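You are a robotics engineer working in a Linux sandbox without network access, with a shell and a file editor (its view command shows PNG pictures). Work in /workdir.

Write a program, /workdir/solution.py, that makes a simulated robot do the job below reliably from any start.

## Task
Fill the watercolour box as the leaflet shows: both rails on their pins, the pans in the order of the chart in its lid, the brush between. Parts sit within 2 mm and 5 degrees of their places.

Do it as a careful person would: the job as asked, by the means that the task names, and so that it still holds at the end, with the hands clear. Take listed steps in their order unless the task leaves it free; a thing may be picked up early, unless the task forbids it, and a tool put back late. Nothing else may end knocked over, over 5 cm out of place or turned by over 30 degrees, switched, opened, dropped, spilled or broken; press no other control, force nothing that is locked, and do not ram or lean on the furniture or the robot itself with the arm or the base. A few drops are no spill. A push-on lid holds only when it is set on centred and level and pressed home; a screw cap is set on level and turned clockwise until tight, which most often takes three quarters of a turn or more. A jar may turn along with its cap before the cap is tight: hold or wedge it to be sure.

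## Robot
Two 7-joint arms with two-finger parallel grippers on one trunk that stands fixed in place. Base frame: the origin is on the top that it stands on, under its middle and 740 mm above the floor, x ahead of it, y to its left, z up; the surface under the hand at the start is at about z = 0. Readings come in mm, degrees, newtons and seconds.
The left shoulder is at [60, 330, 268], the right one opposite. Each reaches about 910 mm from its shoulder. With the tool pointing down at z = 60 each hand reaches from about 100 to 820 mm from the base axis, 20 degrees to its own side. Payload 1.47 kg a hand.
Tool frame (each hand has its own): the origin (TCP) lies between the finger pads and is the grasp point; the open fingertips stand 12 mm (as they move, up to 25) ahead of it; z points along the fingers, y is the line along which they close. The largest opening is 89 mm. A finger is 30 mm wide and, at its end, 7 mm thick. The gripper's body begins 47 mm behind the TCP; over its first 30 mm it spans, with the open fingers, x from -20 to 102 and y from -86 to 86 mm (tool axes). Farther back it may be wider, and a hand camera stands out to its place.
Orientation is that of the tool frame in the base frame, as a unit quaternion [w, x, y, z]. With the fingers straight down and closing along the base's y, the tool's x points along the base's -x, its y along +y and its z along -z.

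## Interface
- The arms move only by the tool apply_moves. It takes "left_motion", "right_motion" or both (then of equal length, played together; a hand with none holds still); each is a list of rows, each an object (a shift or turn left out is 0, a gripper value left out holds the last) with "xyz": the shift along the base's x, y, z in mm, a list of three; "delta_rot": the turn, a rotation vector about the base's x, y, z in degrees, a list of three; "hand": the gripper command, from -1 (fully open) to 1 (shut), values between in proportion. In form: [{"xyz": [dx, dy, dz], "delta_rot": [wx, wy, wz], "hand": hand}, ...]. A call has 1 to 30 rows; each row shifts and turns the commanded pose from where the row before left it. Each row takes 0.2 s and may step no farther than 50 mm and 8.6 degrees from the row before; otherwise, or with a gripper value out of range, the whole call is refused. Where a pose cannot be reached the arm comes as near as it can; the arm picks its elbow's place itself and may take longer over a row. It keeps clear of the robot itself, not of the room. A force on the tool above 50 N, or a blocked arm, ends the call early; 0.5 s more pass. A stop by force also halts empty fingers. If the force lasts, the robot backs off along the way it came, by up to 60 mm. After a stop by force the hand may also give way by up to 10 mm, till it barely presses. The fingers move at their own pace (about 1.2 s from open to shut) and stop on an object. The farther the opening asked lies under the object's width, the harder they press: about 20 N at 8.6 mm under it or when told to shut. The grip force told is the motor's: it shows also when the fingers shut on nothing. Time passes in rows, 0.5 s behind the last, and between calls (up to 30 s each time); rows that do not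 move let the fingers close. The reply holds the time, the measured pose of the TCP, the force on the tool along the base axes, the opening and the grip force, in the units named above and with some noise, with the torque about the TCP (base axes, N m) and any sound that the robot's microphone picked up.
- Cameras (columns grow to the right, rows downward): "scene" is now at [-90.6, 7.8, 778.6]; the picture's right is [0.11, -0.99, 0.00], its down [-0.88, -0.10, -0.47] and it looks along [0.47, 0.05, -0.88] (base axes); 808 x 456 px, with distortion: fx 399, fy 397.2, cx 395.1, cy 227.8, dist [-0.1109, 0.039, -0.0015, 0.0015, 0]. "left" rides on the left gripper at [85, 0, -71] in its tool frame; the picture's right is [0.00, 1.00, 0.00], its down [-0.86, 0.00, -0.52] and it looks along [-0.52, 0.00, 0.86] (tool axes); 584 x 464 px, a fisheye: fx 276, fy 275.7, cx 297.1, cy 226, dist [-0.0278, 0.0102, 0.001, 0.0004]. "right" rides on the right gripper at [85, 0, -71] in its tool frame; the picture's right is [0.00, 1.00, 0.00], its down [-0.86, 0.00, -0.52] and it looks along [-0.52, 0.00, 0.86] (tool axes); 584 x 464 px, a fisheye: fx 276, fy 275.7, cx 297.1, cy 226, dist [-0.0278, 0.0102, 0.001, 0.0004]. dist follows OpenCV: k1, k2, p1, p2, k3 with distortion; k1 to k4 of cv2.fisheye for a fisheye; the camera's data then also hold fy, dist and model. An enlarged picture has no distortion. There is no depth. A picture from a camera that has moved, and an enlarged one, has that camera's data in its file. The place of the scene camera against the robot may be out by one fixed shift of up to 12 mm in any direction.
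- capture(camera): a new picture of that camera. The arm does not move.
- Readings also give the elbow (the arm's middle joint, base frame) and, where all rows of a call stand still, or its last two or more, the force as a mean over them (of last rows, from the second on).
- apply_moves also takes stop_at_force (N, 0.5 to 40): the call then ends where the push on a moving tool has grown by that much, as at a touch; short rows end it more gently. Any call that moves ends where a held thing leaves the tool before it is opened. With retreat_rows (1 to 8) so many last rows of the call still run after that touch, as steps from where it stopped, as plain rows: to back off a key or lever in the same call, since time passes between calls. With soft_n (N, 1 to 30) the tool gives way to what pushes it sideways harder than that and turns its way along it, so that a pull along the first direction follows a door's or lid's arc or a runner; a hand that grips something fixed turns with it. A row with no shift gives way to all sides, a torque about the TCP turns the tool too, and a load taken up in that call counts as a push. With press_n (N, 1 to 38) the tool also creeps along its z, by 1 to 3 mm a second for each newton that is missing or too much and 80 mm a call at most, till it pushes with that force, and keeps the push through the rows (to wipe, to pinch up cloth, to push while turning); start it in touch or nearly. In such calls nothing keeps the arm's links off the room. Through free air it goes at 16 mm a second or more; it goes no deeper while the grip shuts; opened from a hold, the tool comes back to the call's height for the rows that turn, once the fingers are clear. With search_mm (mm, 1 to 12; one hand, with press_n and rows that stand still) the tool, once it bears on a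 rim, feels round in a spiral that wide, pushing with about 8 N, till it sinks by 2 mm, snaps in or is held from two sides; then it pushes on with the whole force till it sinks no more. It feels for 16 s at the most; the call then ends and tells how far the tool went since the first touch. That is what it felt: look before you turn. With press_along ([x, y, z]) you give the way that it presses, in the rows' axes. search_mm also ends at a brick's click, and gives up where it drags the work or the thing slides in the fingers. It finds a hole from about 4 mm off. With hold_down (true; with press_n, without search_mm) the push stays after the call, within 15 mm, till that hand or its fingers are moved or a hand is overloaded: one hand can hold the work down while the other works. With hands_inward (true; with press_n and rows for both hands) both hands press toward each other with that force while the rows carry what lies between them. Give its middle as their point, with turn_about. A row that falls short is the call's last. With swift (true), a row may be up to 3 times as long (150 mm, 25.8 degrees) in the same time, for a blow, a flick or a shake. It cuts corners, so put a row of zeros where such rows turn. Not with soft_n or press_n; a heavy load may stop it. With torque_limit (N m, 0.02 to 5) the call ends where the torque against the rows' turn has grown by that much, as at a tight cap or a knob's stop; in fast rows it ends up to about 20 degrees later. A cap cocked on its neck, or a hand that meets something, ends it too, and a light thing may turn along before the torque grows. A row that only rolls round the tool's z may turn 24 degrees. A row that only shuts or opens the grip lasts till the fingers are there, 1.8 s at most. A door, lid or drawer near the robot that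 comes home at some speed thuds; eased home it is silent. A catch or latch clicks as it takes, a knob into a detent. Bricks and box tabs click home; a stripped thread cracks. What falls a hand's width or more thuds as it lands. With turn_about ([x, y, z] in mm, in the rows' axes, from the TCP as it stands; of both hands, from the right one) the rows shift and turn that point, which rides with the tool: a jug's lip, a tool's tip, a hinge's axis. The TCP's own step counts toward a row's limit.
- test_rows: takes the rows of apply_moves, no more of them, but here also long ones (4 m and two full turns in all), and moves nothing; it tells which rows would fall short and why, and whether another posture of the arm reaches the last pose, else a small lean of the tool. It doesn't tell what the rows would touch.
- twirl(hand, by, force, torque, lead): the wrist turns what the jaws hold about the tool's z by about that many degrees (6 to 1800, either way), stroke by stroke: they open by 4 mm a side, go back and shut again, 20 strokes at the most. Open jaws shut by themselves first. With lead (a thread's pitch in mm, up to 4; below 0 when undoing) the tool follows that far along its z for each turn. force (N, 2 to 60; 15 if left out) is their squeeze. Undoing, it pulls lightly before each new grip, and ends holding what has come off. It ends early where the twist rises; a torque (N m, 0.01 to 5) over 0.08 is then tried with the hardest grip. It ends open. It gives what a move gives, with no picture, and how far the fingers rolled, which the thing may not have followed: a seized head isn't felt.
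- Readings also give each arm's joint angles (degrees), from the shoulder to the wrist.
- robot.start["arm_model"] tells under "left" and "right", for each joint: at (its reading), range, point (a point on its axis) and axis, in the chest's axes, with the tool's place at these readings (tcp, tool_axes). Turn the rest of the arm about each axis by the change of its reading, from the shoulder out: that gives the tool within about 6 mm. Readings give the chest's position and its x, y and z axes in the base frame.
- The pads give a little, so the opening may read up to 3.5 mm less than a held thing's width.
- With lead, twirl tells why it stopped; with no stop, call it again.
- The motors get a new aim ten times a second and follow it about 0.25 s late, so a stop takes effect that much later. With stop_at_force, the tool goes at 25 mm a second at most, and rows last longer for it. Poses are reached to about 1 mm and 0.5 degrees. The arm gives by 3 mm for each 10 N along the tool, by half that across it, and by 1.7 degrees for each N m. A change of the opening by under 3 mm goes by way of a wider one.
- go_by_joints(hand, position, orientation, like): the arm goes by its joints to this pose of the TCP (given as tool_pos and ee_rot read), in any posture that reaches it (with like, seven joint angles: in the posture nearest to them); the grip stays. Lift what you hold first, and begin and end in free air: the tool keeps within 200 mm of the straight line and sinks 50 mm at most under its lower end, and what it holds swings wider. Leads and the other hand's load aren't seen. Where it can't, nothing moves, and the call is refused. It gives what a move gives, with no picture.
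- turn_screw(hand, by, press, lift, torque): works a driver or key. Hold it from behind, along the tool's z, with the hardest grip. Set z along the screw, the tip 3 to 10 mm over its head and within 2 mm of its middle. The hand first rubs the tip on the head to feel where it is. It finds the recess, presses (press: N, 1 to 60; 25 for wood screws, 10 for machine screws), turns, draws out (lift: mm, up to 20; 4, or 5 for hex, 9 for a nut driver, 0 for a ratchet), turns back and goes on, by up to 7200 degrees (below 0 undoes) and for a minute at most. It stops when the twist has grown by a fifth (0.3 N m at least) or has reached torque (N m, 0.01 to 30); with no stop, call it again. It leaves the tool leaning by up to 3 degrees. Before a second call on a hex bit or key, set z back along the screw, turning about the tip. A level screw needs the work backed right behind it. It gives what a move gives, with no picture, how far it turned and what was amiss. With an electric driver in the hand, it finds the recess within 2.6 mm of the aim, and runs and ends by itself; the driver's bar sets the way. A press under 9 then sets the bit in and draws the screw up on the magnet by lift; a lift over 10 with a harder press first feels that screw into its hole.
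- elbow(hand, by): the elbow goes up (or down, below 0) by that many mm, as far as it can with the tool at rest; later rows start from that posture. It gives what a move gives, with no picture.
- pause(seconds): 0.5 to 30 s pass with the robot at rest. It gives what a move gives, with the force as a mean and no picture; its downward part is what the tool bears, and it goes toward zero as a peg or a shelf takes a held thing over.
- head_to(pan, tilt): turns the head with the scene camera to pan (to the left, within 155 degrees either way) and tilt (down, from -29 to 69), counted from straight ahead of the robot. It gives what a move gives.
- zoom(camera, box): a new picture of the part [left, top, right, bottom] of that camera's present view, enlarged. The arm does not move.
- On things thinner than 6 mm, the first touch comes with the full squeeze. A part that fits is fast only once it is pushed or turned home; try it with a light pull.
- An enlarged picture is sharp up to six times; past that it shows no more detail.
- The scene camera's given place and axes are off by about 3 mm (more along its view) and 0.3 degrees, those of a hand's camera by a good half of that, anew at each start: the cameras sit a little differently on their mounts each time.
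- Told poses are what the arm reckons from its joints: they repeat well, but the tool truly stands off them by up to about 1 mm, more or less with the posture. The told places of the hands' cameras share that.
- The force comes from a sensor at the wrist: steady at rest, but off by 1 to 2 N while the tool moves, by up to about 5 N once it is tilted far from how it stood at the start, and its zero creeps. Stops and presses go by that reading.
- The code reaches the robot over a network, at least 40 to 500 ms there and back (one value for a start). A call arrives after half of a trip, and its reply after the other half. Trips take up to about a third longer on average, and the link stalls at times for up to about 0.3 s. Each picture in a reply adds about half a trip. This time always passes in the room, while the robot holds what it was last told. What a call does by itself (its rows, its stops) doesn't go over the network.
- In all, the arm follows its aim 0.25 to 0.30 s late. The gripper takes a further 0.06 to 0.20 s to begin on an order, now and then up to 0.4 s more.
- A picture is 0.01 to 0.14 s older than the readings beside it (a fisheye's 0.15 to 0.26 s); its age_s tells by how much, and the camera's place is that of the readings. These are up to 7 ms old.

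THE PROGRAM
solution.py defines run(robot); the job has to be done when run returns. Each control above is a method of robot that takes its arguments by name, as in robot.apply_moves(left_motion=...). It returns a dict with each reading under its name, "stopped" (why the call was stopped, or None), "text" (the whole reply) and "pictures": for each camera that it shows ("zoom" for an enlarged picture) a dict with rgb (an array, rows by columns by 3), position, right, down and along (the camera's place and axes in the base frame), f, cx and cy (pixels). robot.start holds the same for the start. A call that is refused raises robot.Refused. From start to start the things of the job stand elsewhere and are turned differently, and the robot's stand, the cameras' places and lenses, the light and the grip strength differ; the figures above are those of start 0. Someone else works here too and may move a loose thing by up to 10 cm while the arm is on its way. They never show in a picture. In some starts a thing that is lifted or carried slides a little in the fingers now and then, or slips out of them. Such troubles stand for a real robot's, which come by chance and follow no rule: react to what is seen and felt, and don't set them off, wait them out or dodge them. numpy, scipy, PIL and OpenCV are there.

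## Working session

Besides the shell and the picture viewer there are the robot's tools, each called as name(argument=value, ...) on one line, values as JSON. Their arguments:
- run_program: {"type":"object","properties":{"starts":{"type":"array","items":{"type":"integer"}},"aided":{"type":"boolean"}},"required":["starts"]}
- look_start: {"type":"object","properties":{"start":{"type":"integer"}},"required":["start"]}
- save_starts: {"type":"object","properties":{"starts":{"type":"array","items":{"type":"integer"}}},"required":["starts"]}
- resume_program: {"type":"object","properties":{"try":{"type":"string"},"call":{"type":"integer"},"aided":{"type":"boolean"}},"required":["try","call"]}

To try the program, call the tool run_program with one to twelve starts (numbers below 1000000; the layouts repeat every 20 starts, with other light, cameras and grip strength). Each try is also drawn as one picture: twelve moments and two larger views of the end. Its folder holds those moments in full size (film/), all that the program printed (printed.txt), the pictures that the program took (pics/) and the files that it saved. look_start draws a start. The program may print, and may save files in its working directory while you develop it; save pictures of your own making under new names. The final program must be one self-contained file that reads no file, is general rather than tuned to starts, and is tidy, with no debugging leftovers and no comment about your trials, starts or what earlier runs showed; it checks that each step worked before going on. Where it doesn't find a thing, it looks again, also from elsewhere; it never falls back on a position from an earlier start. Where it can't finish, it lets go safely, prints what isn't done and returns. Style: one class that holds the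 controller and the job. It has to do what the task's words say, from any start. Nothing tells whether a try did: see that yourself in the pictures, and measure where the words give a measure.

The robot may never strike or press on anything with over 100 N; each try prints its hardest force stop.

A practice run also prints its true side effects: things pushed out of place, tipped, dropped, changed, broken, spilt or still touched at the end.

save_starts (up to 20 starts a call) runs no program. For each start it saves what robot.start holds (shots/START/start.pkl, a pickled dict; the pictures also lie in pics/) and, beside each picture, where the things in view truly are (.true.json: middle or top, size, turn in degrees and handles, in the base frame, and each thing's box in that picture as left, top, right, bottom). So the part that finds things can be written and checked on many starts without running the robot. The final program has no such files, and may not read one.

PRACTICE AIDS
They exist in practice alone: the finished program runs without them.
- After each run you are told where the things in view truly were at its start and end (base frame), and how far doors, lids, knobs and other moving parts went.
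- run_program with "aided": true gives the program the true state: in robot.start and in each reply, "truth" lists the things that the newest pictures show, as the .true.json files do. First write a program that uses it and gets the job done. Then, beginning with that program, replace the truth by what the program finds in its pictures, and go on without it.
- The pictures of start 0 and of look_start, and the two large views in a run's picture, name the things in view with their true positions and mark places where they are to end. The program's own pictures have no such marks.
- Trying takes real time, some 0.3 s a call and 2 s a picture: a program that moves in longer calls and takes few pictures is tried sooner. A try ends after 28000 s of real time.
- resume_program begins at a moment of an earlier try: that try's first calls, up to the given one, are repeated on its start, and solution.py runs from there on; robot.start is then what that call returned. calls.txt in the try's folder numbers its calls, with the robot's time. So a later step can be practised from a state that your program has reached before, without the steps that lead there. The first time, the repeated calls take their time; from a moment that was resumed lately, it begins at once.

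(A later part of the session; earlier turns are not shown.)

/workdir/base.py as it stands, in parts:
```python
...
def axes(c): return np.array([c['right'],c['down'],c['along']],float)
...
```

View /workdir/start0/pics/000_scene.png

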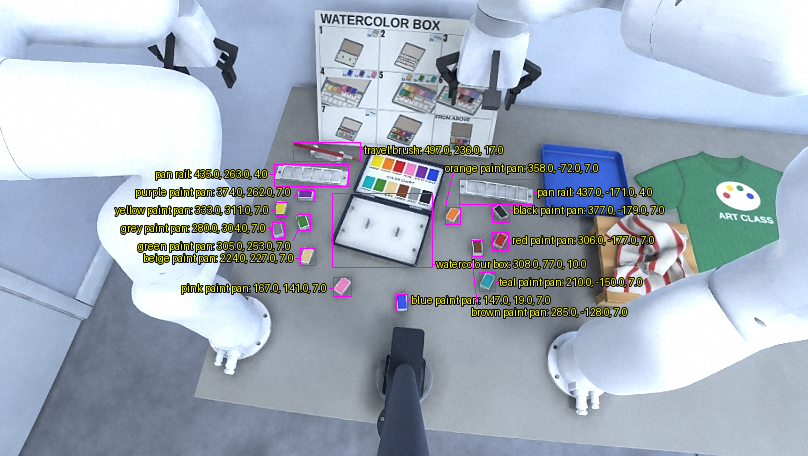

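View /workdir/m1.png

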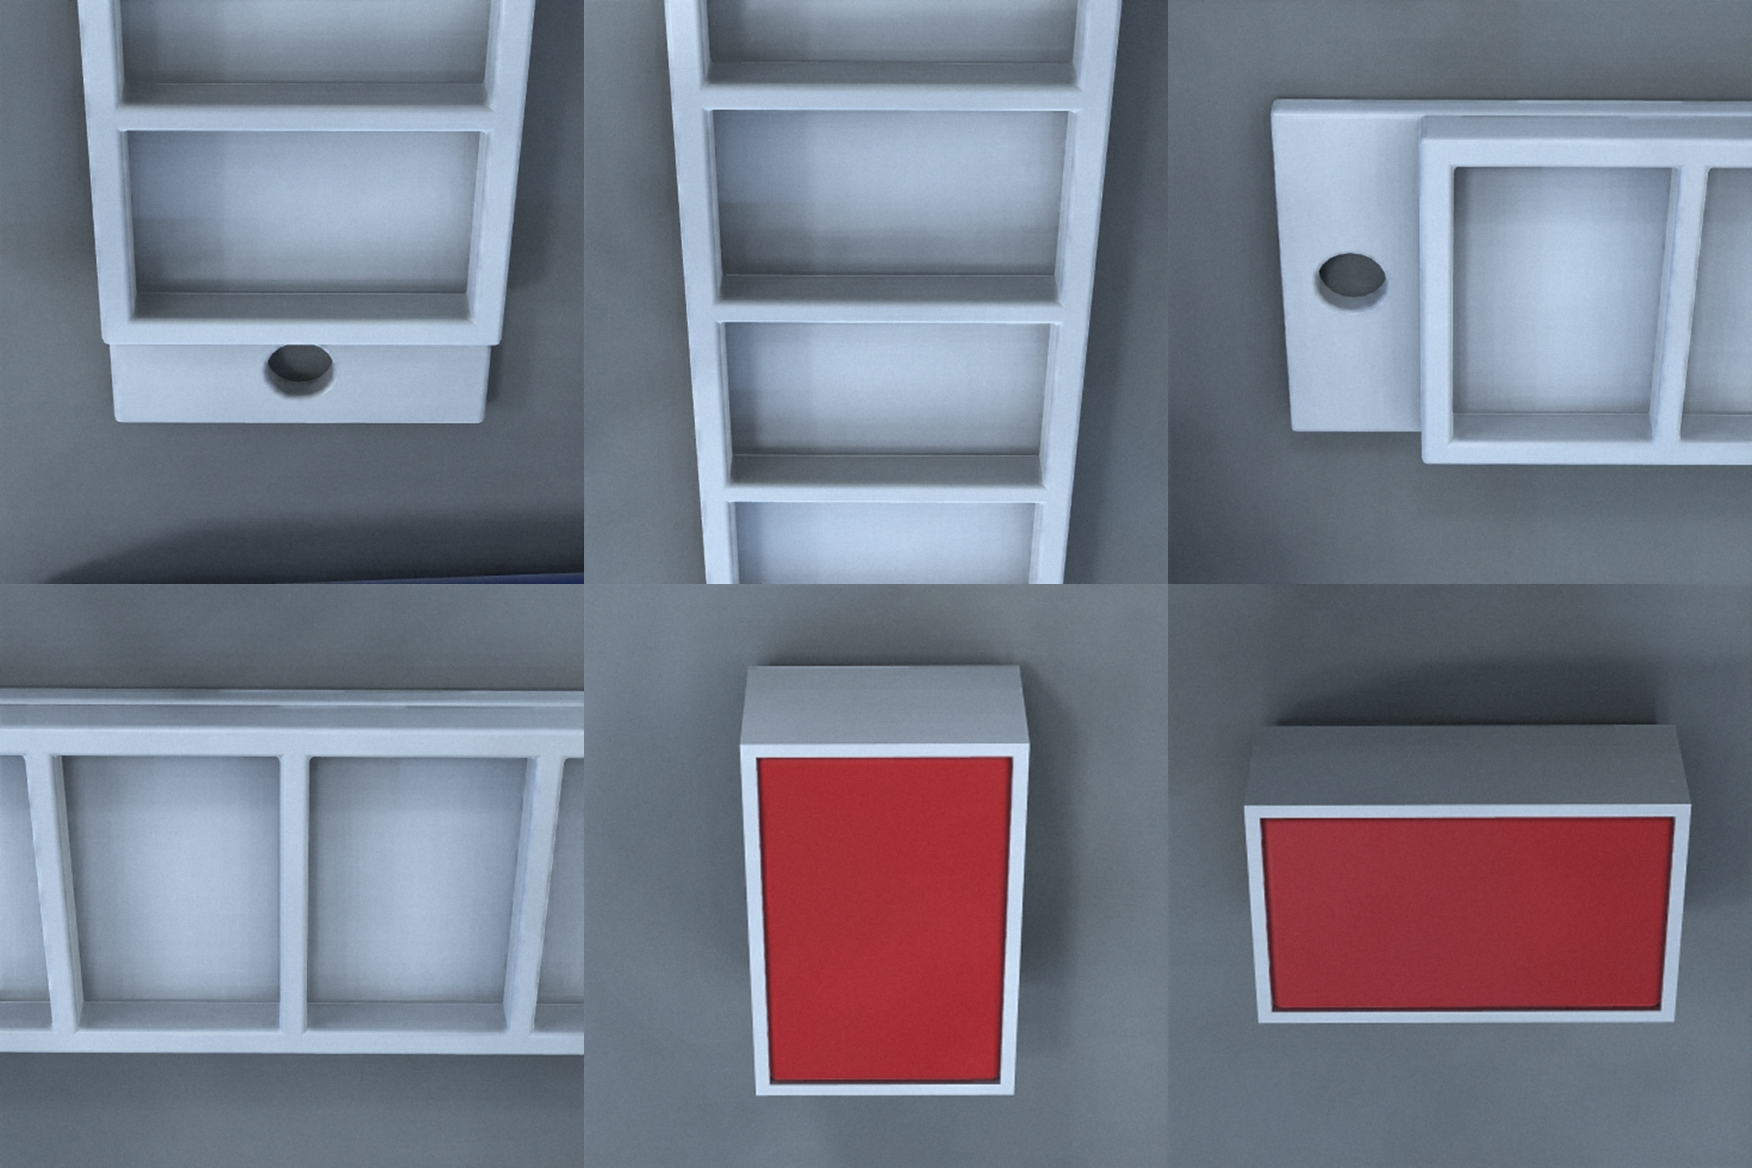

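```bash
cd /workdir && cat tab.py && python3 tab.py | head -60; ls runs/003_start0 runs/003_start0/pics runs/003_start0/film; tail -n 60 solution.py
```

```text
import json,pickle,numpy as np,cv2
ims=[]
for s in range(20):
    d=json.load(open(f'shots/{s}/pics/000_scene.true.json'))
    st=pickle.load(open(f'shots/{s}/start.pkl','rb'))
    print(s,st['left_tool_pos'],st['right_tool_pos'],st['head pan, tilt'],st['pictures']['scene']['position'],st['pictures']['scene']['f'], st['chest position'])
    print('   ','; '.join(f"{t['name'].replace(' paint pan','')} {t['centre'][0]:.0f},{t['centre'][1]:.0f},{t['centre'][2]:.0f} y{t['yaw']:.0f}" for t in d['things']))
    print('   ',set((t['name'].split()[-1],tuple(t['size'])) for t in d['things']))
    im=st['pictures']['scene']['rgb'][0:360,200:620]
    ims.append(im)
for k in range(2):
    m=np.vstack([np.hstack(ims[k*12+i*4:k*12+i*4+4]) for i in range(3 if k==0 else 2)])
    cv2.imwrite(f'm{k}.png',m[:,:,::-1])
0 [473.2, 436.0, 250.8] [454.8, -86.6, 266.3] [6.4, 62.1] [-90.6   7.8 778.6] 399.0 [-0.1, -0.0, 268.2]
    watercolour box 308,77,10 y-101; pan rail 435,263,4 y-90; pan rail 437,-171,4 y-93; yellow 333,311,7 y-85; orange 358,-72,7 y-117; red 306,-177,7 y-115; pink 167,141,7 y-117; purple 374,262,7 y-176; blue 147,19,7 y-78; teal 210,-150,7 y-114; green 305,253,7 y-62; beige 224,227,7 y-97; brown 285,-128,7 y-84; grey 280,304,7 y-64; black 377,-179,7 y-53; travel brush 497,236,17 y-101
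    {('rail', (172.0, 39.0, 8.0)), ('pan', (20.0, 32.0, 13.0)), ('box', (190.0, 134.0, 20.0)), ('brush', (172.0, 9.0, 9.0))}
1 [461.4, 444.8, 264.6] [512.1, -36.1, 240.3] [-2.1, 64.6] [-93.7  -2.4 775.6] 312.1 [-0.0, -0.0, 268.0]
    watercolour box 274,62,10 y-89; pan rail 432,276,4 y-91; pan rail 438,-147,4 y-80; yellow 309,276,7 y-82; orange 368,-96,7 y-95; red 298,-182,7 y-76; pink 142,122,7 y-152; purple 370,268,7 y-99; blue 152,-11,7 y-57; teal 142,-71,7 y-127; green 361,217,7 y-84; beige 184,225,7 y-82; brown 294,-110,7 y-90; grey 120,216,7 y-121; black 236,-211,7 y-28; travel brush 499,229,17 y-81
    {('rail', (172.0, 39.0, 8.0)), ('pan', (20.0, 32.0, 13.0)), ('box', (190.0, 134.0, 20.0)), ('brush', (172.0, 9.0, 9.0))}
2 [379.0, 322.6, 343.3] [462.5, -7.0, 321.1] [5.0, 63.4] [-92.3   5.9 776.9] 403.9 [0.1, -0.1, 268.0]
    watercolour box 267,33,10 y-87; pan rail 431,265,4 y-88; pan rail 476,-165,4 y-91; yellow 318,285,7 y-77; orange 401,-116,7 y-109; red 180,-178,7 y-94; pink 233,193,7 y-73; purple 371,303,7 y-160; blue 224,-116,7 y-90; teal 121,-73,7 y-75; green 288,160,7 y-83; beige 311,240,7 y-104; brown 304,-127,7 y-101; grey 147,272,7 y-66; black 280,-221,7 y-81; travel brush 490,280,17 y-95
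    {('rail', (172.0, 39.0, 8.0)), ('pan', (20.0, 32.0, 13.0)), ('box', (190.0, 134.0, 20.0)), ('brush', (172.0, 9.0, 9.0))}
3 [514.2, 331.8, 249.4] [390.1, -33.8, 310.8] [-0.1, 63.3] [-9.19e+01 -1.00e-01  7.77e+02] 367.1 [-0.1, -0.1, 268.1]
    watercolour box 276,44,10 y-83; pan rail 435,263,4 y-90; pan rail 454,-144,4 y-108; yellow 321,270,7 y-96; orange 364,-97,7 y-92; red 366,-205,7 y-85; pink 142,146,7 y-57; purple 301,316,7 y158; blue 195,-113,7 y-95; teal 176,-157,7 y22; green 357,202,7 y-121; beige 276,196,7 y-86; brown 279,-129,7 y-83; grey 163,229,7 y-117; black 371,-138,7 y-69; travel brush 499,248,17 y-85
    {('rail', (172.0, 39.0, 8.0)), ('pan', (20.0, 32.0, 13.0)), ('box', (190.0, 134.0, 20.0)), ('brush', (172.0, 9.0, 9.0))}
4 [465.5, 439.4, 297.4] [515.5, -12.1, 263.2] [-4.0, 63.7] [-92.5  -4.7 776.7] 359.9 [0.1, -0.1, 268.0]
    watercolour box 243,40,10 y-68; pan rail 435,263,4 y-90; pan rail 453,-100,4 y-105; yellow 283,284,7 y-99; orange 365,-113,7 y-103; red 276,-153,7 y-77; pink 238,228,7 y-103; purple 316,328,7 y-101; blue 171,-122,7 y-79; teal 204,-180,7 y-27; green 347,265,7 y-104; beige 300,221,7 y-83; brown 245,-110,7 y-105; grey 229,186,7 y-96; black 350,-197,7 y-118; travel brush 489,279,17 y-90
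    {('rail', (172.0, 39.0, 8.0)), ('pan', (20.0, 32.0, 13.0)), ('box', (190.0, 134.0, 20.0)), ('brush', (172.0, 9.0, 9.0))}
5 [373.2, 273.0, 340.7] [383.3, -79.5, 286.7] [4.6, 63.2] [-92.    5.5 777.2] 359.5 [-0.1, -0.0, 268.1]
    watercolour box 247,24,10 y-88; pan rail 439,259,4 y-87; pan rail 444,-174,4 y-88; yellow 281,317,7 y-86; orange 371,-98,7 y-93; red 280,-139,7 y-92; pink 160,177,7 y-125; purple 326,262,7 y-61; blue 142,15,7 y-86; teal 191,-112,7 y-78; green 360,196,7 y-137; beige 254,220,7 y-118; brown 296,-100,7 y-93; grey 99,218,7 y-124; black 378,-139,7 y-79; travel brush 497,244,17 y-83
    {('rail', (172.0, 39.0, 8.0)), ('pan', (20.0, 32.0, 13.0)), ('box', (190.0, 134.0, 20.0)), ('brush', (172.0, 9.0, 9.0))}
6 [504.3, 419.0, 313.9] [389.2, -46.7, 292.3] [-1.2, 63.4] [-92.   -1.4 776.9] 391.2 [-0.1, -0.0, 267.9]
    watercolour box 288,54,10 y-95; pan rail 420,280,4 y-94; pan rail 442,-173,4 y-83; yellow 164,200,7 y140; orange 379,-98,7 y152; red 177,-158,7 y-92; pink 145,90,7 y-34; purple 298,267,7 y-57; blue 209,-82,7 y-31; teal 298,-149,7 y-105; green 355,240,7 y-97; beige 233,222,7 y-88; brown 322,-87,7 y-108; grey 175,275,7 y-130; black 279,-209,7 y-125; travel brush 496,230,17 y-92
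    {('rail', (172.0, 39.0, 8.0)), ('pan', (20.0, 32.0, 13.0)), ('box', (190.0, 134.0, 20.0)), ('brush', (172.0, 9.0, 9.0))}
7 [463.6, 442.8, 246.9] [457.1, -72.8, 240.5] [10.0, 61.8] [-90.8  12.2 779. ] 319.6 [0.0, -0.0, 268.0]
    watercolour box 275,69,10 y-96; pan rail 435,263,4 y-90; pan rail 473,-165,4 y-100; yellow 276,278,7 y-77; orange 388,-135,7 y-100; red 286,-208,7 y-85; pink 202,234,7 y87; purple 339,321,7 y-105; blue 146,9,7 y-69; teal 269,-142,7 y-94; green 365,240,7 y-97; beige 285,230,7 y-128; brown 271,-77,7 y-97; grey 126,268,7 y-55; black 397,-196,7 y124; travel brush 490,288,17 y-89
    {('rail', (172.0, 39.0, 8.0)), ('pan', (20.0, 32.0, 13.0)), ('box', (190.0, 134.0, 20.0)), ('brush', (172.0, 9.0, 9.0))}
8 [379.6, 264.9, 290.1] [500.8, -73.6, 276.9] [14.6, 61.7] [-91.9  17.8 779. ] 320.0 [-0.1, -0.2, 268.0]
    watercolour box 303,69,10 y-93; pan rail 418,261,4 y-92; pan rail 416,-161,4 y-89; yellow 289,261,7 y-108; orange 355,-92,7 y-40; red 279,-206,7 y-70; pink 120,100,7 y-94; purple 353,288,7 y-110; blue 291,-56,7 y-83; teal 174,-103,7 y152; green 354,229,7 y-62; beige 250,219,7 y-100; brown 268,-120,7 y-102; grey 176,175,7 y172; black 344,-147,7 y-97; travel brush 504,296,17 y-91
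    {('rail', (172.0, 39.0, 8.0)), ('pan', (20.0, 32.0, 13.0)), ('box', (190.0, 134.0, 20.0)), ('brush', (172.0, 9.0, 9.0))}
9 [399.0, 366.7, 323.3] [497.3, -95.6, 242.9] [4.8, 63.0] [-91.8   5.8 777.4] 325.8 [-0.0, -0.2, 267.9]
    watercolour box 263,35,10 y-86; pan rail 420,270,4 y-93; pan rail 440,-169,4 y-86; yellow 296,289,7 y-78; orange 370,-98,7 y-158; red 297,-173,7 y-75; pink 229,181,7 y-145; purple 348,310,7 y-93; blue 126,-18,7 y-77; teal 355,-213,7 y59; green 347,255,7 y-91; beige 348,182,7 y-111; brown 282,-97,7 y-103; grey 118,206,7 y-72; black 267,-216,7 y-92; travel brush 497,317,17 y-93
    {('rail', (172.0, 39.0, 8.0)), ('pan', (20.0, 32.0, 13.0)), ('box', (190.0, 134.0, 20.0)), ('brush', (172.0, 9.0, 9.0))}
10 [445.0, 460.9, 239.6] [462.4, 4.4, 322.1] [14.3, 62.6] [-93.1  17.1 777.9] 337.8 [0.1, -0.1, 268.0]
    watercolour box 303,70,10 y-89; pan rail 435,263,4 y-90; pan rail 422,-131,4 y-88; yellow 185,164,7 y-56; orange 347,-95,7 y-100; red 291,-160,7 y-117; pink 174,209,7 y-95; purple 288,275,7 y12; blue 168,-114,7 y-102; teal 227,-121,7 y-77; green 371,245,7 y-67; beige 278,209,7 y105; brown 152,-17,7 y33; grey 162,278,7 y-86; black 364,-210,7 y-11; travel brush 489,298,17 y-90
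    {('rail', (172.0, 39.0, 8.0)), ('pan', (20.0, 32.0, 13.0)), ('box', (190.0, 134.0, 20.0)), ('brush', (172.0, 9.0, 9.0))}
11 [448.2, 289.0, 237.3] [382.0, -86.4, 327.8] [9.0, 62.7] [-91.8  10.8 777.9] 408.6 [-0.2, 0.0, 268.2]
    watercolour box 237,53,10 y-96; pan rail 435,263,4 y-90; pan rail 491,-90,4 y-91; yellow 299,292,7 y-84; orange 414,-99,7 y-72; red 301,-172,7 y-147; pink 172,186,7 y87; purple 349,255,7 y-168; blue 156,-88,7 y152; teal 220,-170,7 y-112; green 374,188,7 y-80; beige 255,200,7 y-115; brown 318,-116,7 y-84; grey 139,253,7 y-80; black 325,-221,7 y-96; travel brush 493,240,17 y-86
    {('rail', (172.0, 39.0, 8.0)), ('pan', (20.0, 32.0, 13.0)), ('box', (190.0, 134.0, 20.0)), ('brush', (172.0, 9.0, 9.0))}
12 [347.9, 304.7, 342.8] [533.5, -13.0, 267.0] [-8.3, 63.9] [-93.4  -9.7 776.4] 338.5 [0.1, -0.0, 268.2]
    watercolour box 290,64,10 y-86; pan rail 435,263,4 y-90; pan rail 430,-153,4 y-95; yellow 230,321,7 y31; orange 347,-91,7 y-78; red 181,-117,7 y-62; pink 129,191,7 y-101; purple 368,277,7 y-61; blue 177,19,7 y-28; teal 172,-41,7 y-49; green 367,218,7 y90; beige 282,244,7 y-127; brown 258,-102,7 y-69; grey 192,208,7 y-126; black 343,-182,7 y-89; travel brush 488,265,17 y-94
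    {('rail', (172.0, 39.0, 8.0)), ('pan', (20.0, 32.0, 13.0)), ('box', (190.0, 134.0, 20.0)), ('brush', (172.0, 9.0, 9.0))}
13 [411.6, 363.5, 271.2] [513.8, -10.0, 310.1] [14.6, 63.3] [-94.   17.2 777.1] 329.5 [0.1, 0.1, 268.0]
    watercolour box 263,83,10 y-90; pan rail 435,264,4 y-90; pan rail 461,-135,4 y-88; yellow 342,323,7 y13; orange 374,-106,7 y-84; red 192,-57,7 y-62; pink 163,227,7 y-87; purple 271,334,7 y-117; blue 129,-71,7 y9; teal 209,-199,7 y174; green 357,259,7 y-105; beige 255,222,7 y102; brown 290,-79,7 y-87; grey 153,153,7 y-126; black 299,-199,7 y-113; travel brush 493,259,17 y-101
    {('rail', (172.0, 39.0, 8.0)), ('pan', (20.0, 32.0, 13.0)), ('box', (190.0, 134.0, 20.0)), ('brush', (172.0, 9.0, 9.0))}
14 [409.1, 374.8, 315.9] [543.3, -32.0, 234.6] [14.3, 62.8] [-93.3  17.1 777.7] 351.4 [-0.2, -0.0, 268.0]
    watercolour box 270,57,10 y-85; pan rail 431,275,4 y-104; pan rail 460,-139,4 y-112; yellow 176,260,7 y-59; orange 351,-123,7 y-84; red 162,-130,7 y-96; pink 155,186,7 y86; purple 287,290,7 y65; blue 233,-110,7 y-123; teal 214,-176,7 y-107; green 239,223,7 y-67; beige 307,244,7 y-90; brown 168,-85,7 y12; grey 118,247,7 y-129; black 321,-218,7 y0; travel brush 502,293,17 y-89
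    {('rail', (172.0, 39.0, 8.0)), ('pan', (20.0, 32.0, 13.0)), ('box', (190.0, 134.0, 20.0)), ('brush', (172.0, 9.0, 9.0))}
15 [463.2, 442.7, 259.6] [461.2, 39.9, 341.1] [-0.3, 62.9] [-9.130e+01 -4.000e-01  7.776e+02] 359.8 [0.0, -0.1, 267.9]
    watercolour box 288,59,10 y-97; pan rail 430,244,4 y-79; pan rail 467,-159,4 y-94; yellow 303,314,7 y-62; orange 383,-90,7 y-81; red 321,-173,7 y-100; pink 159,154,7 y-80; purple 357,289,7 y-87; blue 148,-95,7 y174; teal 207,-93,7 y-61; green 292,250,7 y-93; beige 361,231,7 y-76; brown 174,14,7 y-64; grey 223,287,7 y-79; black 400,-184,7 y-20; travel brush 495,289,17 y-90
    {('rail', (172.0, 39.0, 8.0)), ('pan', (20.0, 32.0, 13.0)), ('box', (190.0, 134.0, 20.0)), ('brush', (172.0, 9.0, 9.0))}
16 [401.1, 352.6, 266.5] [389.9, -33.9, 278.5] [13.3, 61.3] [-91.   16.3 779.5] 334.9 [-0.1, 0.1, 267.9]
    watercolour box 313,60,10 y-92; pan rail 431,262,4 y-91; pan rail 452,-146,4 y-65; yellow 261,315,7 y-92; orange 362,-100,7 y-96; red 293,-184,7 y-102; pink 159,153,7 y-111; purple 313,299,7 y-67; blue 207,28,7 y-123; teal 214,-171,7 y-77; green 374,230,7 y11; beige 293,208,7 y-165; brown 303,-100,7 y-70; grey 181,218,7 y-134; black 360,-197,7 y-97; travel brush 494,227,17 y-100
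    {('rail', (172.0, 39.0, 8.0)), ('pan', (20.0, 32.0, 13.0)), ('box', (190.0, 134.0, 20.0)), ('brush', (172.0, 9.0, 9.0))}
17 [428.0, 403.9, 246.2] [462.0, -25.5, 313.5] [6.2, 60.6] [-88.6   7.8 780.4] 343.9 [0.1, 0.1, 268.1]
    watercolour box 281,52,10 y-93; pan rail 440,262,4 y-92; pan rail 466,-155,4 y-83; yellow 293,314,7 y-88; orange 384,-95,7 y-106; red 309,-204,7 y-86; pink 233,183,7 y-124; purple 378,280,7 y-78; blue 240,-85,7 y-79; teal 318,-143,7 y-88; green 341,187,7 y167; beige 324,241,7 y-61; brown 227,-137,7 y-106; grey 158,212,7 y-80; black 296,-90,7 y155; travel brush 491,289,17 y-88
    {('rail', (172.0, 39.0, 8.0)), ('pan', (20.0, 32.0, 13.0)), ('box', (190.0, 134.0, 20.0)), ('brush', (172.0, 9.0, 9.0))}
18 [401.7, 388.9, 286.4] [462.0, 21.1, 304.3] [8.8, 63.4] [-92.7  10.5 777. ] 391.4 [-0.1, -0.0, 267.9]
    watercolour box 241,83,10 y-90; pan rail 435,264,4 y-90; pan rail 447,-132,4 y-93; yellow 308,302,7 y-75; orange 307,-45,7 y-105; red 301,-203,7 y-69; pink 180,217,7 y-107; purple 368,276,7 y-70; blue 116,-25,7 y-114; teal 211,-83,7 y-63; green 345,226,7 y-87; beige 290,239,7 y172; brown 310,-130,7 y-103; grey 253,333,7 y136; black 374,-123,7 y-55; travel brush 496,281,17 y-86
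    {('rail', (172.0, 39.0, 8.0)), ('pan', (20.0, 32.0, 13.0)), ('box', (190.0, 134.0, 20.0)), ('brush', (172.0, 9.0, 9.0))}
19 [439.4, 440.1, 270.6] [459.3, -52.2, 247.6] [-1.8, 64.7] [-93.8  -2.  775.4] 381.0 [0.1, 0.0, 268.0]
    watercolour box 254,34,10 y-86; pan rail 435,263,4 y-90; pan rail 416,-176,4 y-89; yellow 320,272,7 y-94; orange 351,-101,7 y-94; red 306,-207,7 y-82; pink 137,184,7 y-106; purple 326,326,7 y-141; blue 118,-11,7 y-78; teal 138,-122,7 y-121; green 374,191,7 y-102; beige 235,199,7 y-77; brown 191,-107,7 y-55; grey 213,288,7 y-130; black 297,-140,7 y-66; travel brush 492,287,17 y-90
    {('rail', (172.0, 39.0, 8.0)), ('pan', (20.0, 32.0, 13.0)), ('box', (190.0, 134.0, 20.0)), ('brush', (172.0, 9.0, 9.0))}
runs/003_start0:
calls.txt
film
film.png
pics
printed.txt
solution.py

runs/003_start0/film:
00_0s.png
01_0s.png
02_8s.png
03_8s.png
04_8s.png
05_14s.png
06_14s.png
07_20s.png
08_20s.png
09_20s.png
10_21s.png
11_21s.png

runs/003_start0/pics:
000_left.json
000_left.png
000_right.json
000_right.png
000_scene.json
000_scene.png
002_zoom.json
002_zoom.png
003_zoom.json
003_zoom.png
004_zoom.json
004_zoom.png
005_zoom.json
005_zoom.png
006_zoom.json
006_zoom.png
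007_zoom.json
007_zoom.png
008_zoom.json
008_zoom.png
009_zoom.json
009_zoom.png
012_right.json
012_right.png
013_zoom.json
013_zoom.png
015_zoom.json
015_zoom.png
020_zoom.json
020_zoom.png
022_zoom.json
022_zoom.png
026_zoom.json
026_zoom.png
            while rows:
                o=s.take(s.robot.apply_moves(**{h+'_motion':rows[:30]},**kw)); rows=rows[30:]
                if o['stopped']: break
            s.cmd[h]=b; s.yaw[h]=y1
            if not o['stopped']: return o
            print('STOP',o['stopped']); s.cmd[h]=s.now[h].copy(); s.yaw[h]=y1+(yaw_of(s.now[h]@DOWN)-y1+180)%360-180
            if 'left the tool' not in o['stopped']: return o
    def exact(s,h,xyz,tol=.3):
        xyz=np.array(xyz,float); aim=xyz.copy()
        for k in range(6):
            s.go(h,aim,still=1); e=s.now[h][:3,3]-xyz
            if np.abs(e).max()<=tol: break
            aim=aim-.7*e; s.go(h,aim+[0,0,2])
        return k,e
    def grip(s,h,w):
        s.take(s.robot.apply_moves(**{h+'_motion':[dict(hand=float(np.clip(1-w/44.5,-1,1)))]})); return s.read[h+'_opening']
    def zoom(s,h,P,tag=''):
        L=s.lens[h]; q=apply(inv(s.now[h]@s.mount[h]),P); x=q[:,:2]/q[:,2:]
        mid=(x.min(0)+x.max(0))/2; half=(x.max(0)-x.min(0)).max()/2
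        def fish(x):
            r=np.linalg.norm(x,axis=-1,keepdims=True)+1e-9; t=np.arctan(r); k=L['dist']
            return x/r*t*(1+k[0]*t**2+k[1]*t**4)*L['f']+[L['cx'],L['cy']]
        u=fish(np.array([x.min(0),x.max(0),[x.min(0)[0],x.max(0)[1]],[x.max(0)[0],x.min(0)[1]]]))
        box=[max(u[0,0],u[2,0]),max(u[0,1],u[3,1]),min(u[1,0],u[3,0]),min(u[1,1],u[2,1])]
        box=np.clip(np.round(box),0,[584,464,584,464]).astype(int).tolist()
        p=s.robot.zoom(camera=h,box=box)['pictures']['zoom']
        v=mkview(p); T=s.now[h].copy(); T[:3,:3]=v.T[:3,:3]@MOUNT[:3,:3].T; v.tool=T; v.T=T@s.mount[h]
        s.log.append(dict(p,tag=tag,hand=h,tool=T,op=s.read[h+'_opening'])); return v
    def save(s): pickle.dump(s.log,open('log.pkl','wb'))
def cube(T,a,b,z0,z1): return apply(T,[(x,y,z) for x in(-a,a) for y in(-b,b) for z in(z0,z1)])
def run(robot):
    np.set_printoptions(precision=2,suppress=True,linewidth=150)
    c=Ctl(robot); m=pan_model()
    def truth(n): 
        t=[t for t in robot.capture(camera='scene')['truth'] if t['name'].startswith(n)][0]; return pose(t['centre'][:2]+[0],t['yaw'])
    for h,name in(('right','orange'),('left','green')):
        P=truth(name); y0=(yaw_of(P)+(0 if h=='right' else -50)+30)%180-210+(0 if h=='right' else 50)+(0)
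        y0=(yaw_of(P)%180)-180
        if h=='left': y0=-110
        else: y0=-90
        c.go(h,[*c.now[h][:2,3],250],y0/2); c.go(h,[*P[:2,3],150],y0)
        c.go(h,[*P[:2,3],90],still=1)
        P=truth(name)
        for w in (89,60,40):
            c.grip(h,w); c.go(h,c.cmd[h][:3,3],still=1)
            c.zoom(h,cube(c.now[h],16,w/2+10,tip(w)-25,tip(w)+3),'fing')
        R=[]
        for yaw in (y0,y0-170,y0):
            c.go(h,[*P[:2,3],60],yaw,still=1)
            v=c.zoom(h,cube(P,15,21,0,13),'pan'); f=fit([v],m,P,(3,3,2,.3,.3,3),(3,2,.8,.5,.3)); print(h,yaw,untwist(f.T),f.share); P=f.T; R.append(f.T)
        d=np.array([np.cos(np.radians(y0)),np.sin(np.radians(y0)),0])
        # touch the pan's top with shut fingers
        op=c.grip(h,9); c.go(h,[*P[:2,3],13+25.5+1.8]); rec=[]
        for k in range(8):
            o=c.go(h,c.cmd[h][:3,3]-[0,0,.7],still=2); rec.append((o[h+'_tool_pos'][2],o[h+'_mean force'][2]))
            if rec[-1][1]>4: break
        print('touch',op,rec)
        c.go(h,[*P[:2,3],100]); c.go(h,[*P[:2,3],200],-40 if h=='left' else -60)
        c.go(h,[400,450 if h=='left' else -330,280],-30)
    c.save()
```

View /workdir/m2.png

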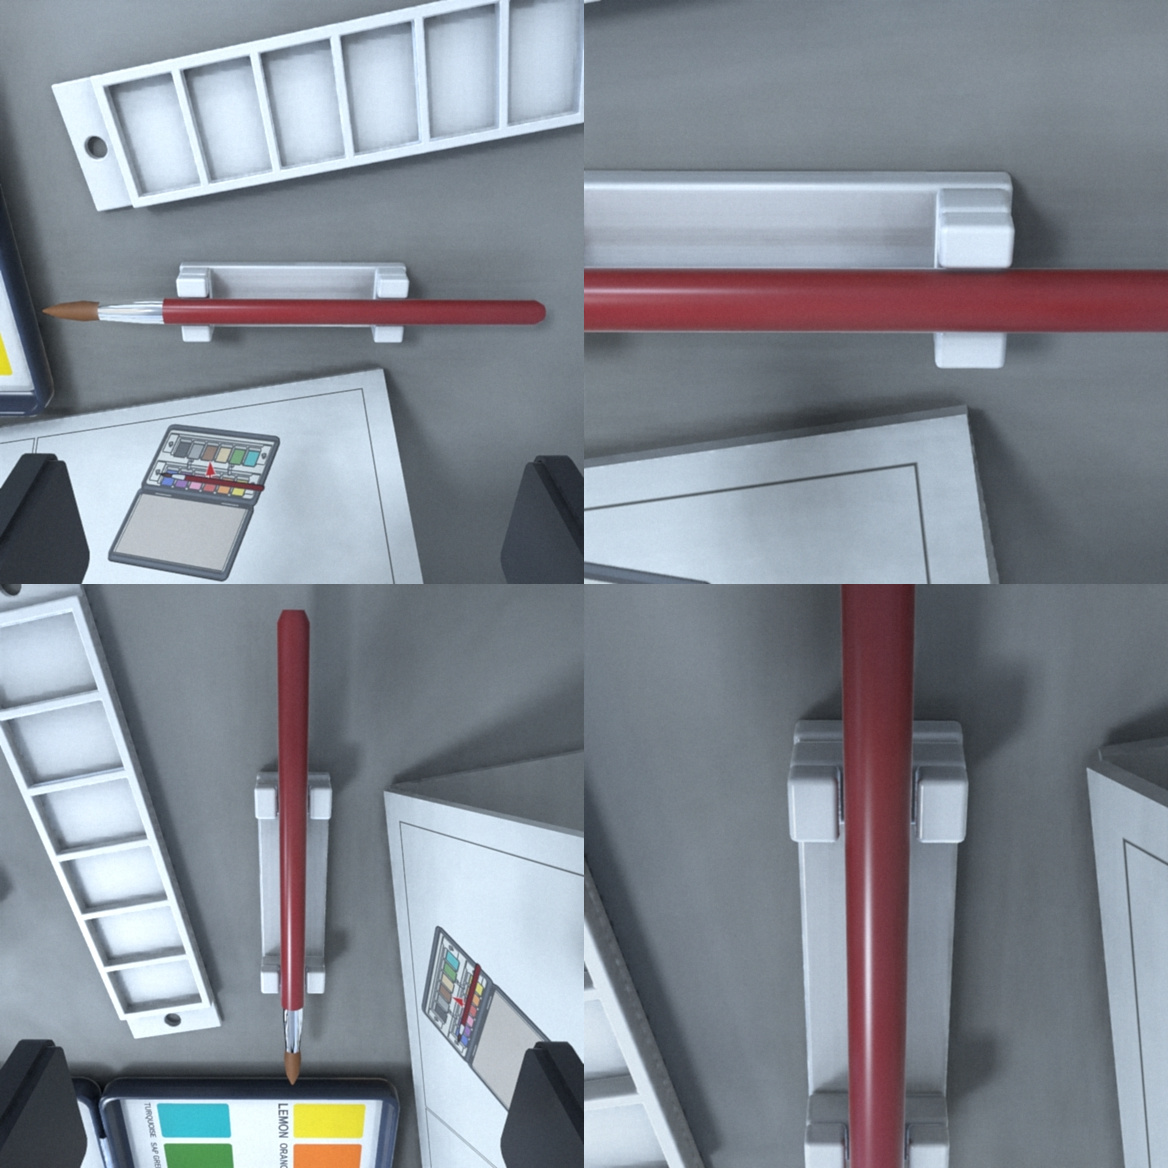

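View /workdir/m0.png

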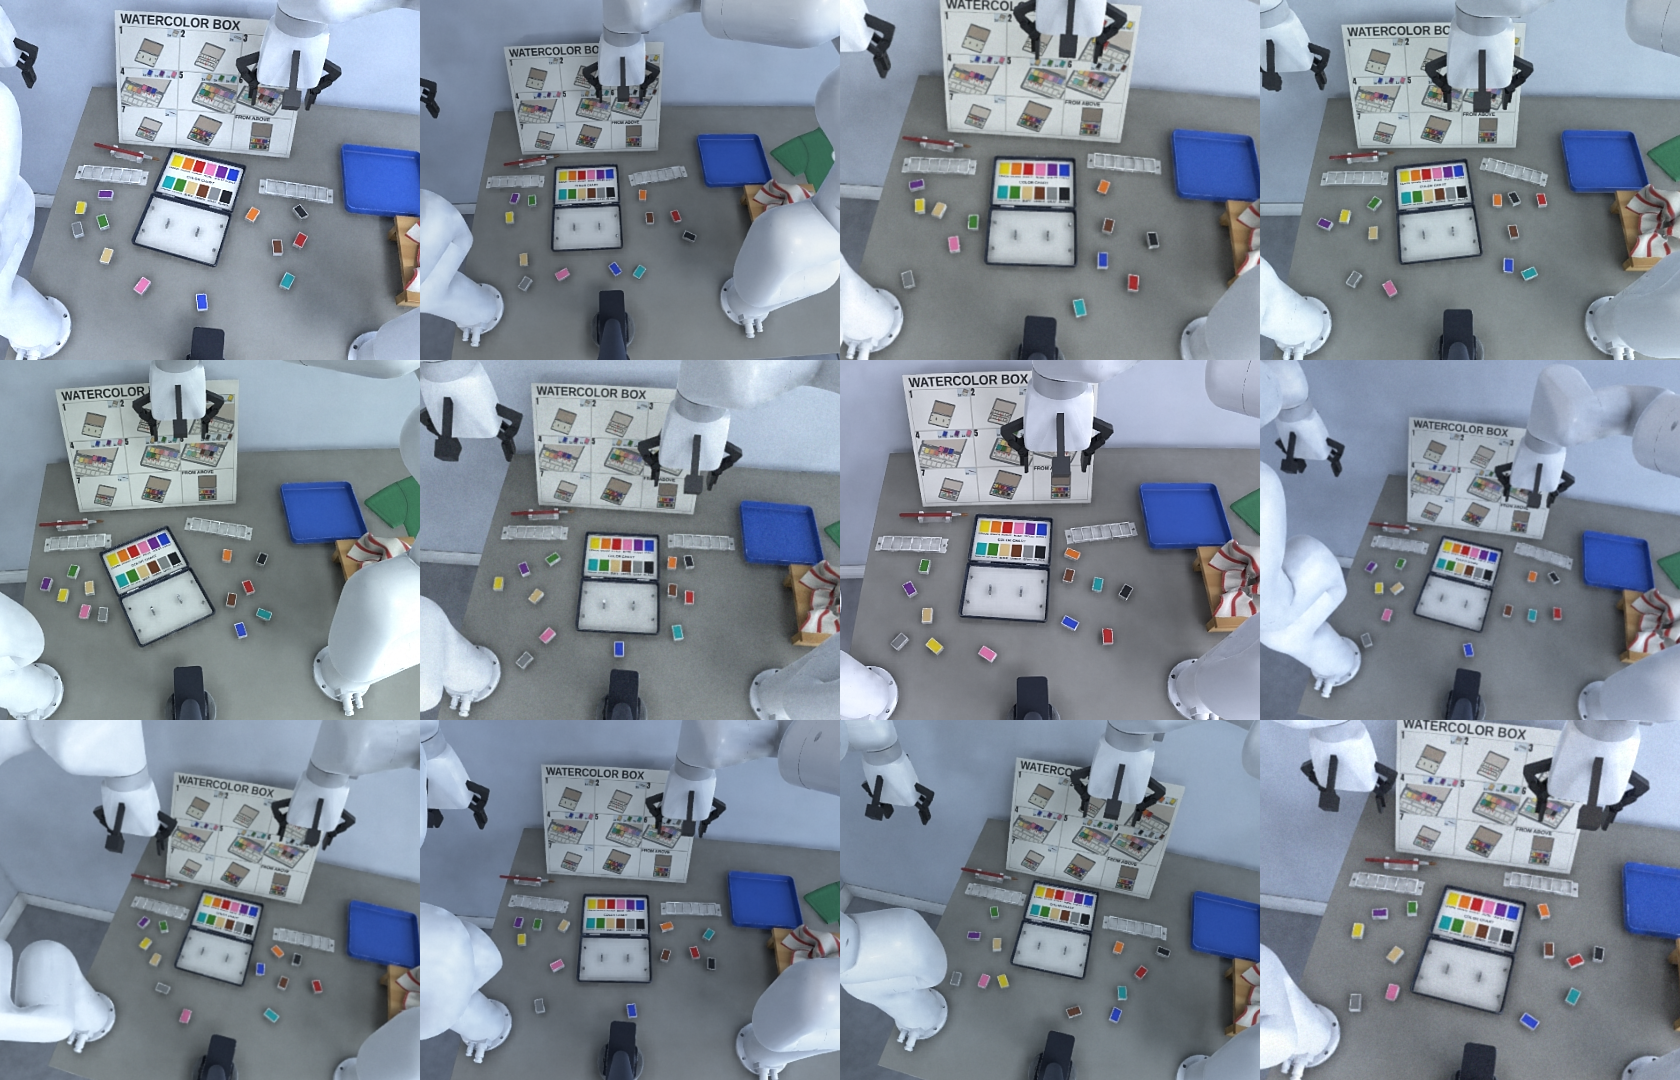

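```bash
cd /workdir && cat > leaf.py <<'E'
import pickle,numpy as np,cv2
from base import *
st=pickle.load(open('shots/0/start.pkl','rb')); c=st['pictures']['scene']
print({k:v for k,v in c.items() if k!='rgb'})
def ray(c,u):
    K=np.array([[c['f'],0,c['cx']],[0,c['fy'],c['cy']],[0,0,1]])
    x=cv2.undistortPoints(np.array([[u]],float),K,np.array(c['dist']))[0,0]
    return np.r_[x,1]@axes(c)
e=np.array(c['position'])
def g(u,z=0):
    d=ray(c,u); return e+d*(z-e[2])/d[2]
A,B=g((319,141)),g((492,156)); print(A,B,np.linalg.norm(A-B))
n=(B-A)/np.linalg.norm(B-A)
d=ray(c,(315,11)); T=e+d*((A-e)@n)/(d@n); print(T,np.linalg.norm(T-A),np.degrees(np.arctan2(np.hypot(*(T-A)[:2]),T[2])))
E
python3 leaf.py; python3 -c "
import pickle,numpy as np
st=pickle.load(open('/workdir/shots/0/start.pkl','rb'))
print([k for k in st]); print(st['arm_model'])
print(st['text'][:3000])"; cat runs/007_start0/solution.py | tail -n 40
```

```text
{'position': array([-90.6,   7.8, 778.6]), 'right': array([ 0.1105, -0.9939,  0.    ]), 'down': array([-0.8783, -0.0977, -0.4681]), 'along': array([ 0.4652,  0.0517, -0.8837]), 'f': 399.0, 'cx': 395.1, 'cy': 227.8, 'fy': 397.2, 'dist': array([-0.1109,  0.039 , -0.0015,  0.0015,  0.    ]), 'model': 'radial', 'age_s': 0.016}
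[545.33424253 271.82142559   0.        ] [ 545.51203741 -161.7417093     0.        ] 433.5631713420817
[698.35991061 271.88417812 257.51231201] 299.5487437218108 30.720732572957196
['stopped', 'text', 'time_s', 'left_tool_pos', 'left_ee_rot', 'left_ft_force', 'left_moment', 'left_opening', 'left_grip_force', 'left_joint angles', 'left_elbow', 'right_tool_pos', 'right_ee_rot', 'right_ft_force', 'right_moment', 'right_opening', 'right_grip_force', 'right_joint angles', 'right_elbow', 'chest position', 'chest axes', 'head pan, tilt', 'pictures', 'arm_model']
{'left': {'at': [-84.97, -21.93, 62.79, 122.03, 20.68, 69.75, 148.46], 'range': [[-175.0, 175.0], [-116.0, 118.0], [-175.0, 175.0], [-3.0, 181.0], [-175.0, 175.0], [-95.0, 178.0], [-175.0, 175.0]], 'point': [[60.0, 330.0, 0.0], [60.0, 330.0, 0.0], [50.4, 221.0, 271.8], [98.9, 239.1, 280.8], [408.6, 396.4, 229.9], [408.6, 396.4, 229.9], [473.3, 436.1, 132.8]], 'axis': [[0.0, 0.0, -1.0], [-0.9961, 0.0877, 0.0], [0.0328, 0.3721, -0.9276], [-0.3832, 0.8619, 0.3322], [-0.8, -0.4894, 0.3471], [-0.5215, 0.8532, 0.001], [0.0015, -0.0003, 1.0]], 'slides': [False, False, False, False, False, False, False], 'tcp': [473.1, 436.1, -17.0], 'tool_axes': [[-1.0, 0.0018, 0.0015], [0.0018, 1.0, 0.0003], [-0.0015, 0.0003, -1.0]]}, 'right': {'at': [26.01, -2.44, 5.56, 113.34, 0.26, 69.04, -148.54], 'range': [[-175.0, 175.0], [-116.0, 118.0], [-175.0, 175.0], [-3.0, 181.0], [-175.0, 175.0], [-95.0, 178.0], [-175.0, 175.0]], 'point': [[60.0, -330.0, 0.0], [60.0, -330.0, 0.0], [48.8, -335.5, 292.8], [93.5, -308.0, 295.0], [389.8, -126.2, 245.2], [389.8, -126.2, 245.2], [454.6, -86.5, 148.2]], 'axis': [[0.0, 0.0, 1.0], [-0.4386, 0.8987, 0.0], [-0.0382, -0.0187, 0.9991], [-0.5235, 0.852, -0.0041], [0.7967, 0.4878, -0.3569], [-0.5221, 0.8529, 0.0001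], [0.0007, 0.0006, -1.0]], 'slides': [False, False, False, False, False, False, False], 'tcp': [454.7, -86.4, -1.6], 'tool_axes': [[-1.0, -0.0003, -0.0007], [-0.0003, 1.0, 0.0006], [0.0007, 0.0006, -1.0]]}}
time_s: 0.0
left_tool_pos: [473.2, 436.0, 250.8]
left_ee_rot: [-0.001, 0.001, 1.0, 0.0]
left_ft_force: [0.0, 0.0, 0.0]
left_moment: [0.0, 0.0, 0.0]
left_opening: 88.8
left_grip_force: 0.2
left_joint angles: [-85.0, -21.9, 62.8, 122.0, 20.7, 69.8, 148.5]
left_elbow: [98.9, 239.2, 549.1]
right_tool_pos: [454.8, -86.6, 266.3]
right_ee_rot: [0.0, 0.0, 1.0, 0.0]
right_ft_force: [0.0, 0.0, 0.0]
right_moment: [0.0, 0.0, 0.0]
right_opening: 88.8
right_grip_force: 0.1
right_joint angles: [26.0, -2.4, 5.6, 113.3, 0.3, 69.0, -148.5]
right_elbow: [93.0, -308.0, 563.2]
chest position: [-0.1, -0.0, 268.2]
chest axes: [[1.0, -0.0004, 0.0], [0.0004, 1.0, 0.0], [0.0, 0.0, 1.0]]
head pan, tilt: [6.4, 62.1]
def run(robot):
    np.set_printoptions(precision=2,suppress=True,linewidth=150)
    c=C(robot); h='right'
    c.go('left',[400,450,300])
    B=pose((308.6,77.3,0),-100.5)
    c.go(h,[350,0,150],down(-50))
    c.go(h,[308,77,150],down(-101))
    def tcp(): return np.array(c.last[h+'_tool_pos'])
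    def grip(w):
        c.last=robot.apply_moves(right_motion=[dict(hand=float(np.clip(1-w/44.5,-1,1)))]); return c.last['right_opening']
    def Z(P,r,tag):
        c.zoom(h,np.array(P,float),r,tag); c.log[-1]['op']=c.last['right_opening']; return mkview(c.log[-1])
    c.go(h,[308,77,90],still=1)
    v=Z([308,77,10],80,'box')
    for w,zc in ((89,12.6),(75,17.8),(60,21.5),(45,24),(36,24.7),(30,25),(20,25.3),(9,25.2),(0,25)):
        c.go(h,[308,77,60]); op=grip(w)
        if w in(89,60,36): Z(tcp()+[0,0,-zc+8],w/2+18,'fing')
        c.go(h,[308,77,zc+6.5],still=1); rec=[]
        for k in range(9):
            o=c.go(h,c.p[h]+[0,0,-.7],still=2); rec.append((o['right_tool_pos'][2],o['right_mean force'][2]))
            if abs(rec[-1][1])>7: break
        print(w,op,rec)
        if w==36: Z([308,77,4],60,'touch')
    c.go(h,[308,77,90])
    P=pose((306.8,-176.4,0),-115.1); m=pan_model()
    c.go(h,[306,-177,90],down(-115)); grip(44)
    for yaw in (-115,-205,-295,-205,-115):
        c.go(h,[306,-177,65],down(yaw),still=1)
        if yaw==-205: continue
        v=Z([306,-177,10],25,'pan'); f=fit([v],m,P,(3,3,2,.3,.3,3),(2,.8,.5,.3)); print(yaw,untwist(f.T),f.share)
    P=f.T
    for d,off in ((7,0),(4,0),(3,0),(2,0),(7,16),(7,19),(7,21)):
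        R=down(yaw_of(P)); p=apply(P,[off,0,0]); p[2]=13-d+25
        grip(40); c.go(h,p+[0,0,15],R); c.go(h,p,still=1); print('at',tcp()-p)
        op=grip(24 if d!=4 else 28); print(d,off,'opening',op,c.last['right_grip_force'],c.last['right_ft_force'])
        v=Z(apply(P,[0,0,10]),28,'held0'); c.go(h,p+[0,0,20],still=1)
        v=Z(apply(P,[0,0,30]),28,'held1')
        c.go(h,p+[0,0,.3],still=1); grip(40); c.go(h,p+[0,0,35],still=1)
        v=Z(apply(P,[0,0,10]),25,'pan'); f=fit([v],m,P,(3,3,2,.3,.3,3),(2,.8,.5,.3)); P=f.T; print(untwist(P),f.share)
    c.save()
```

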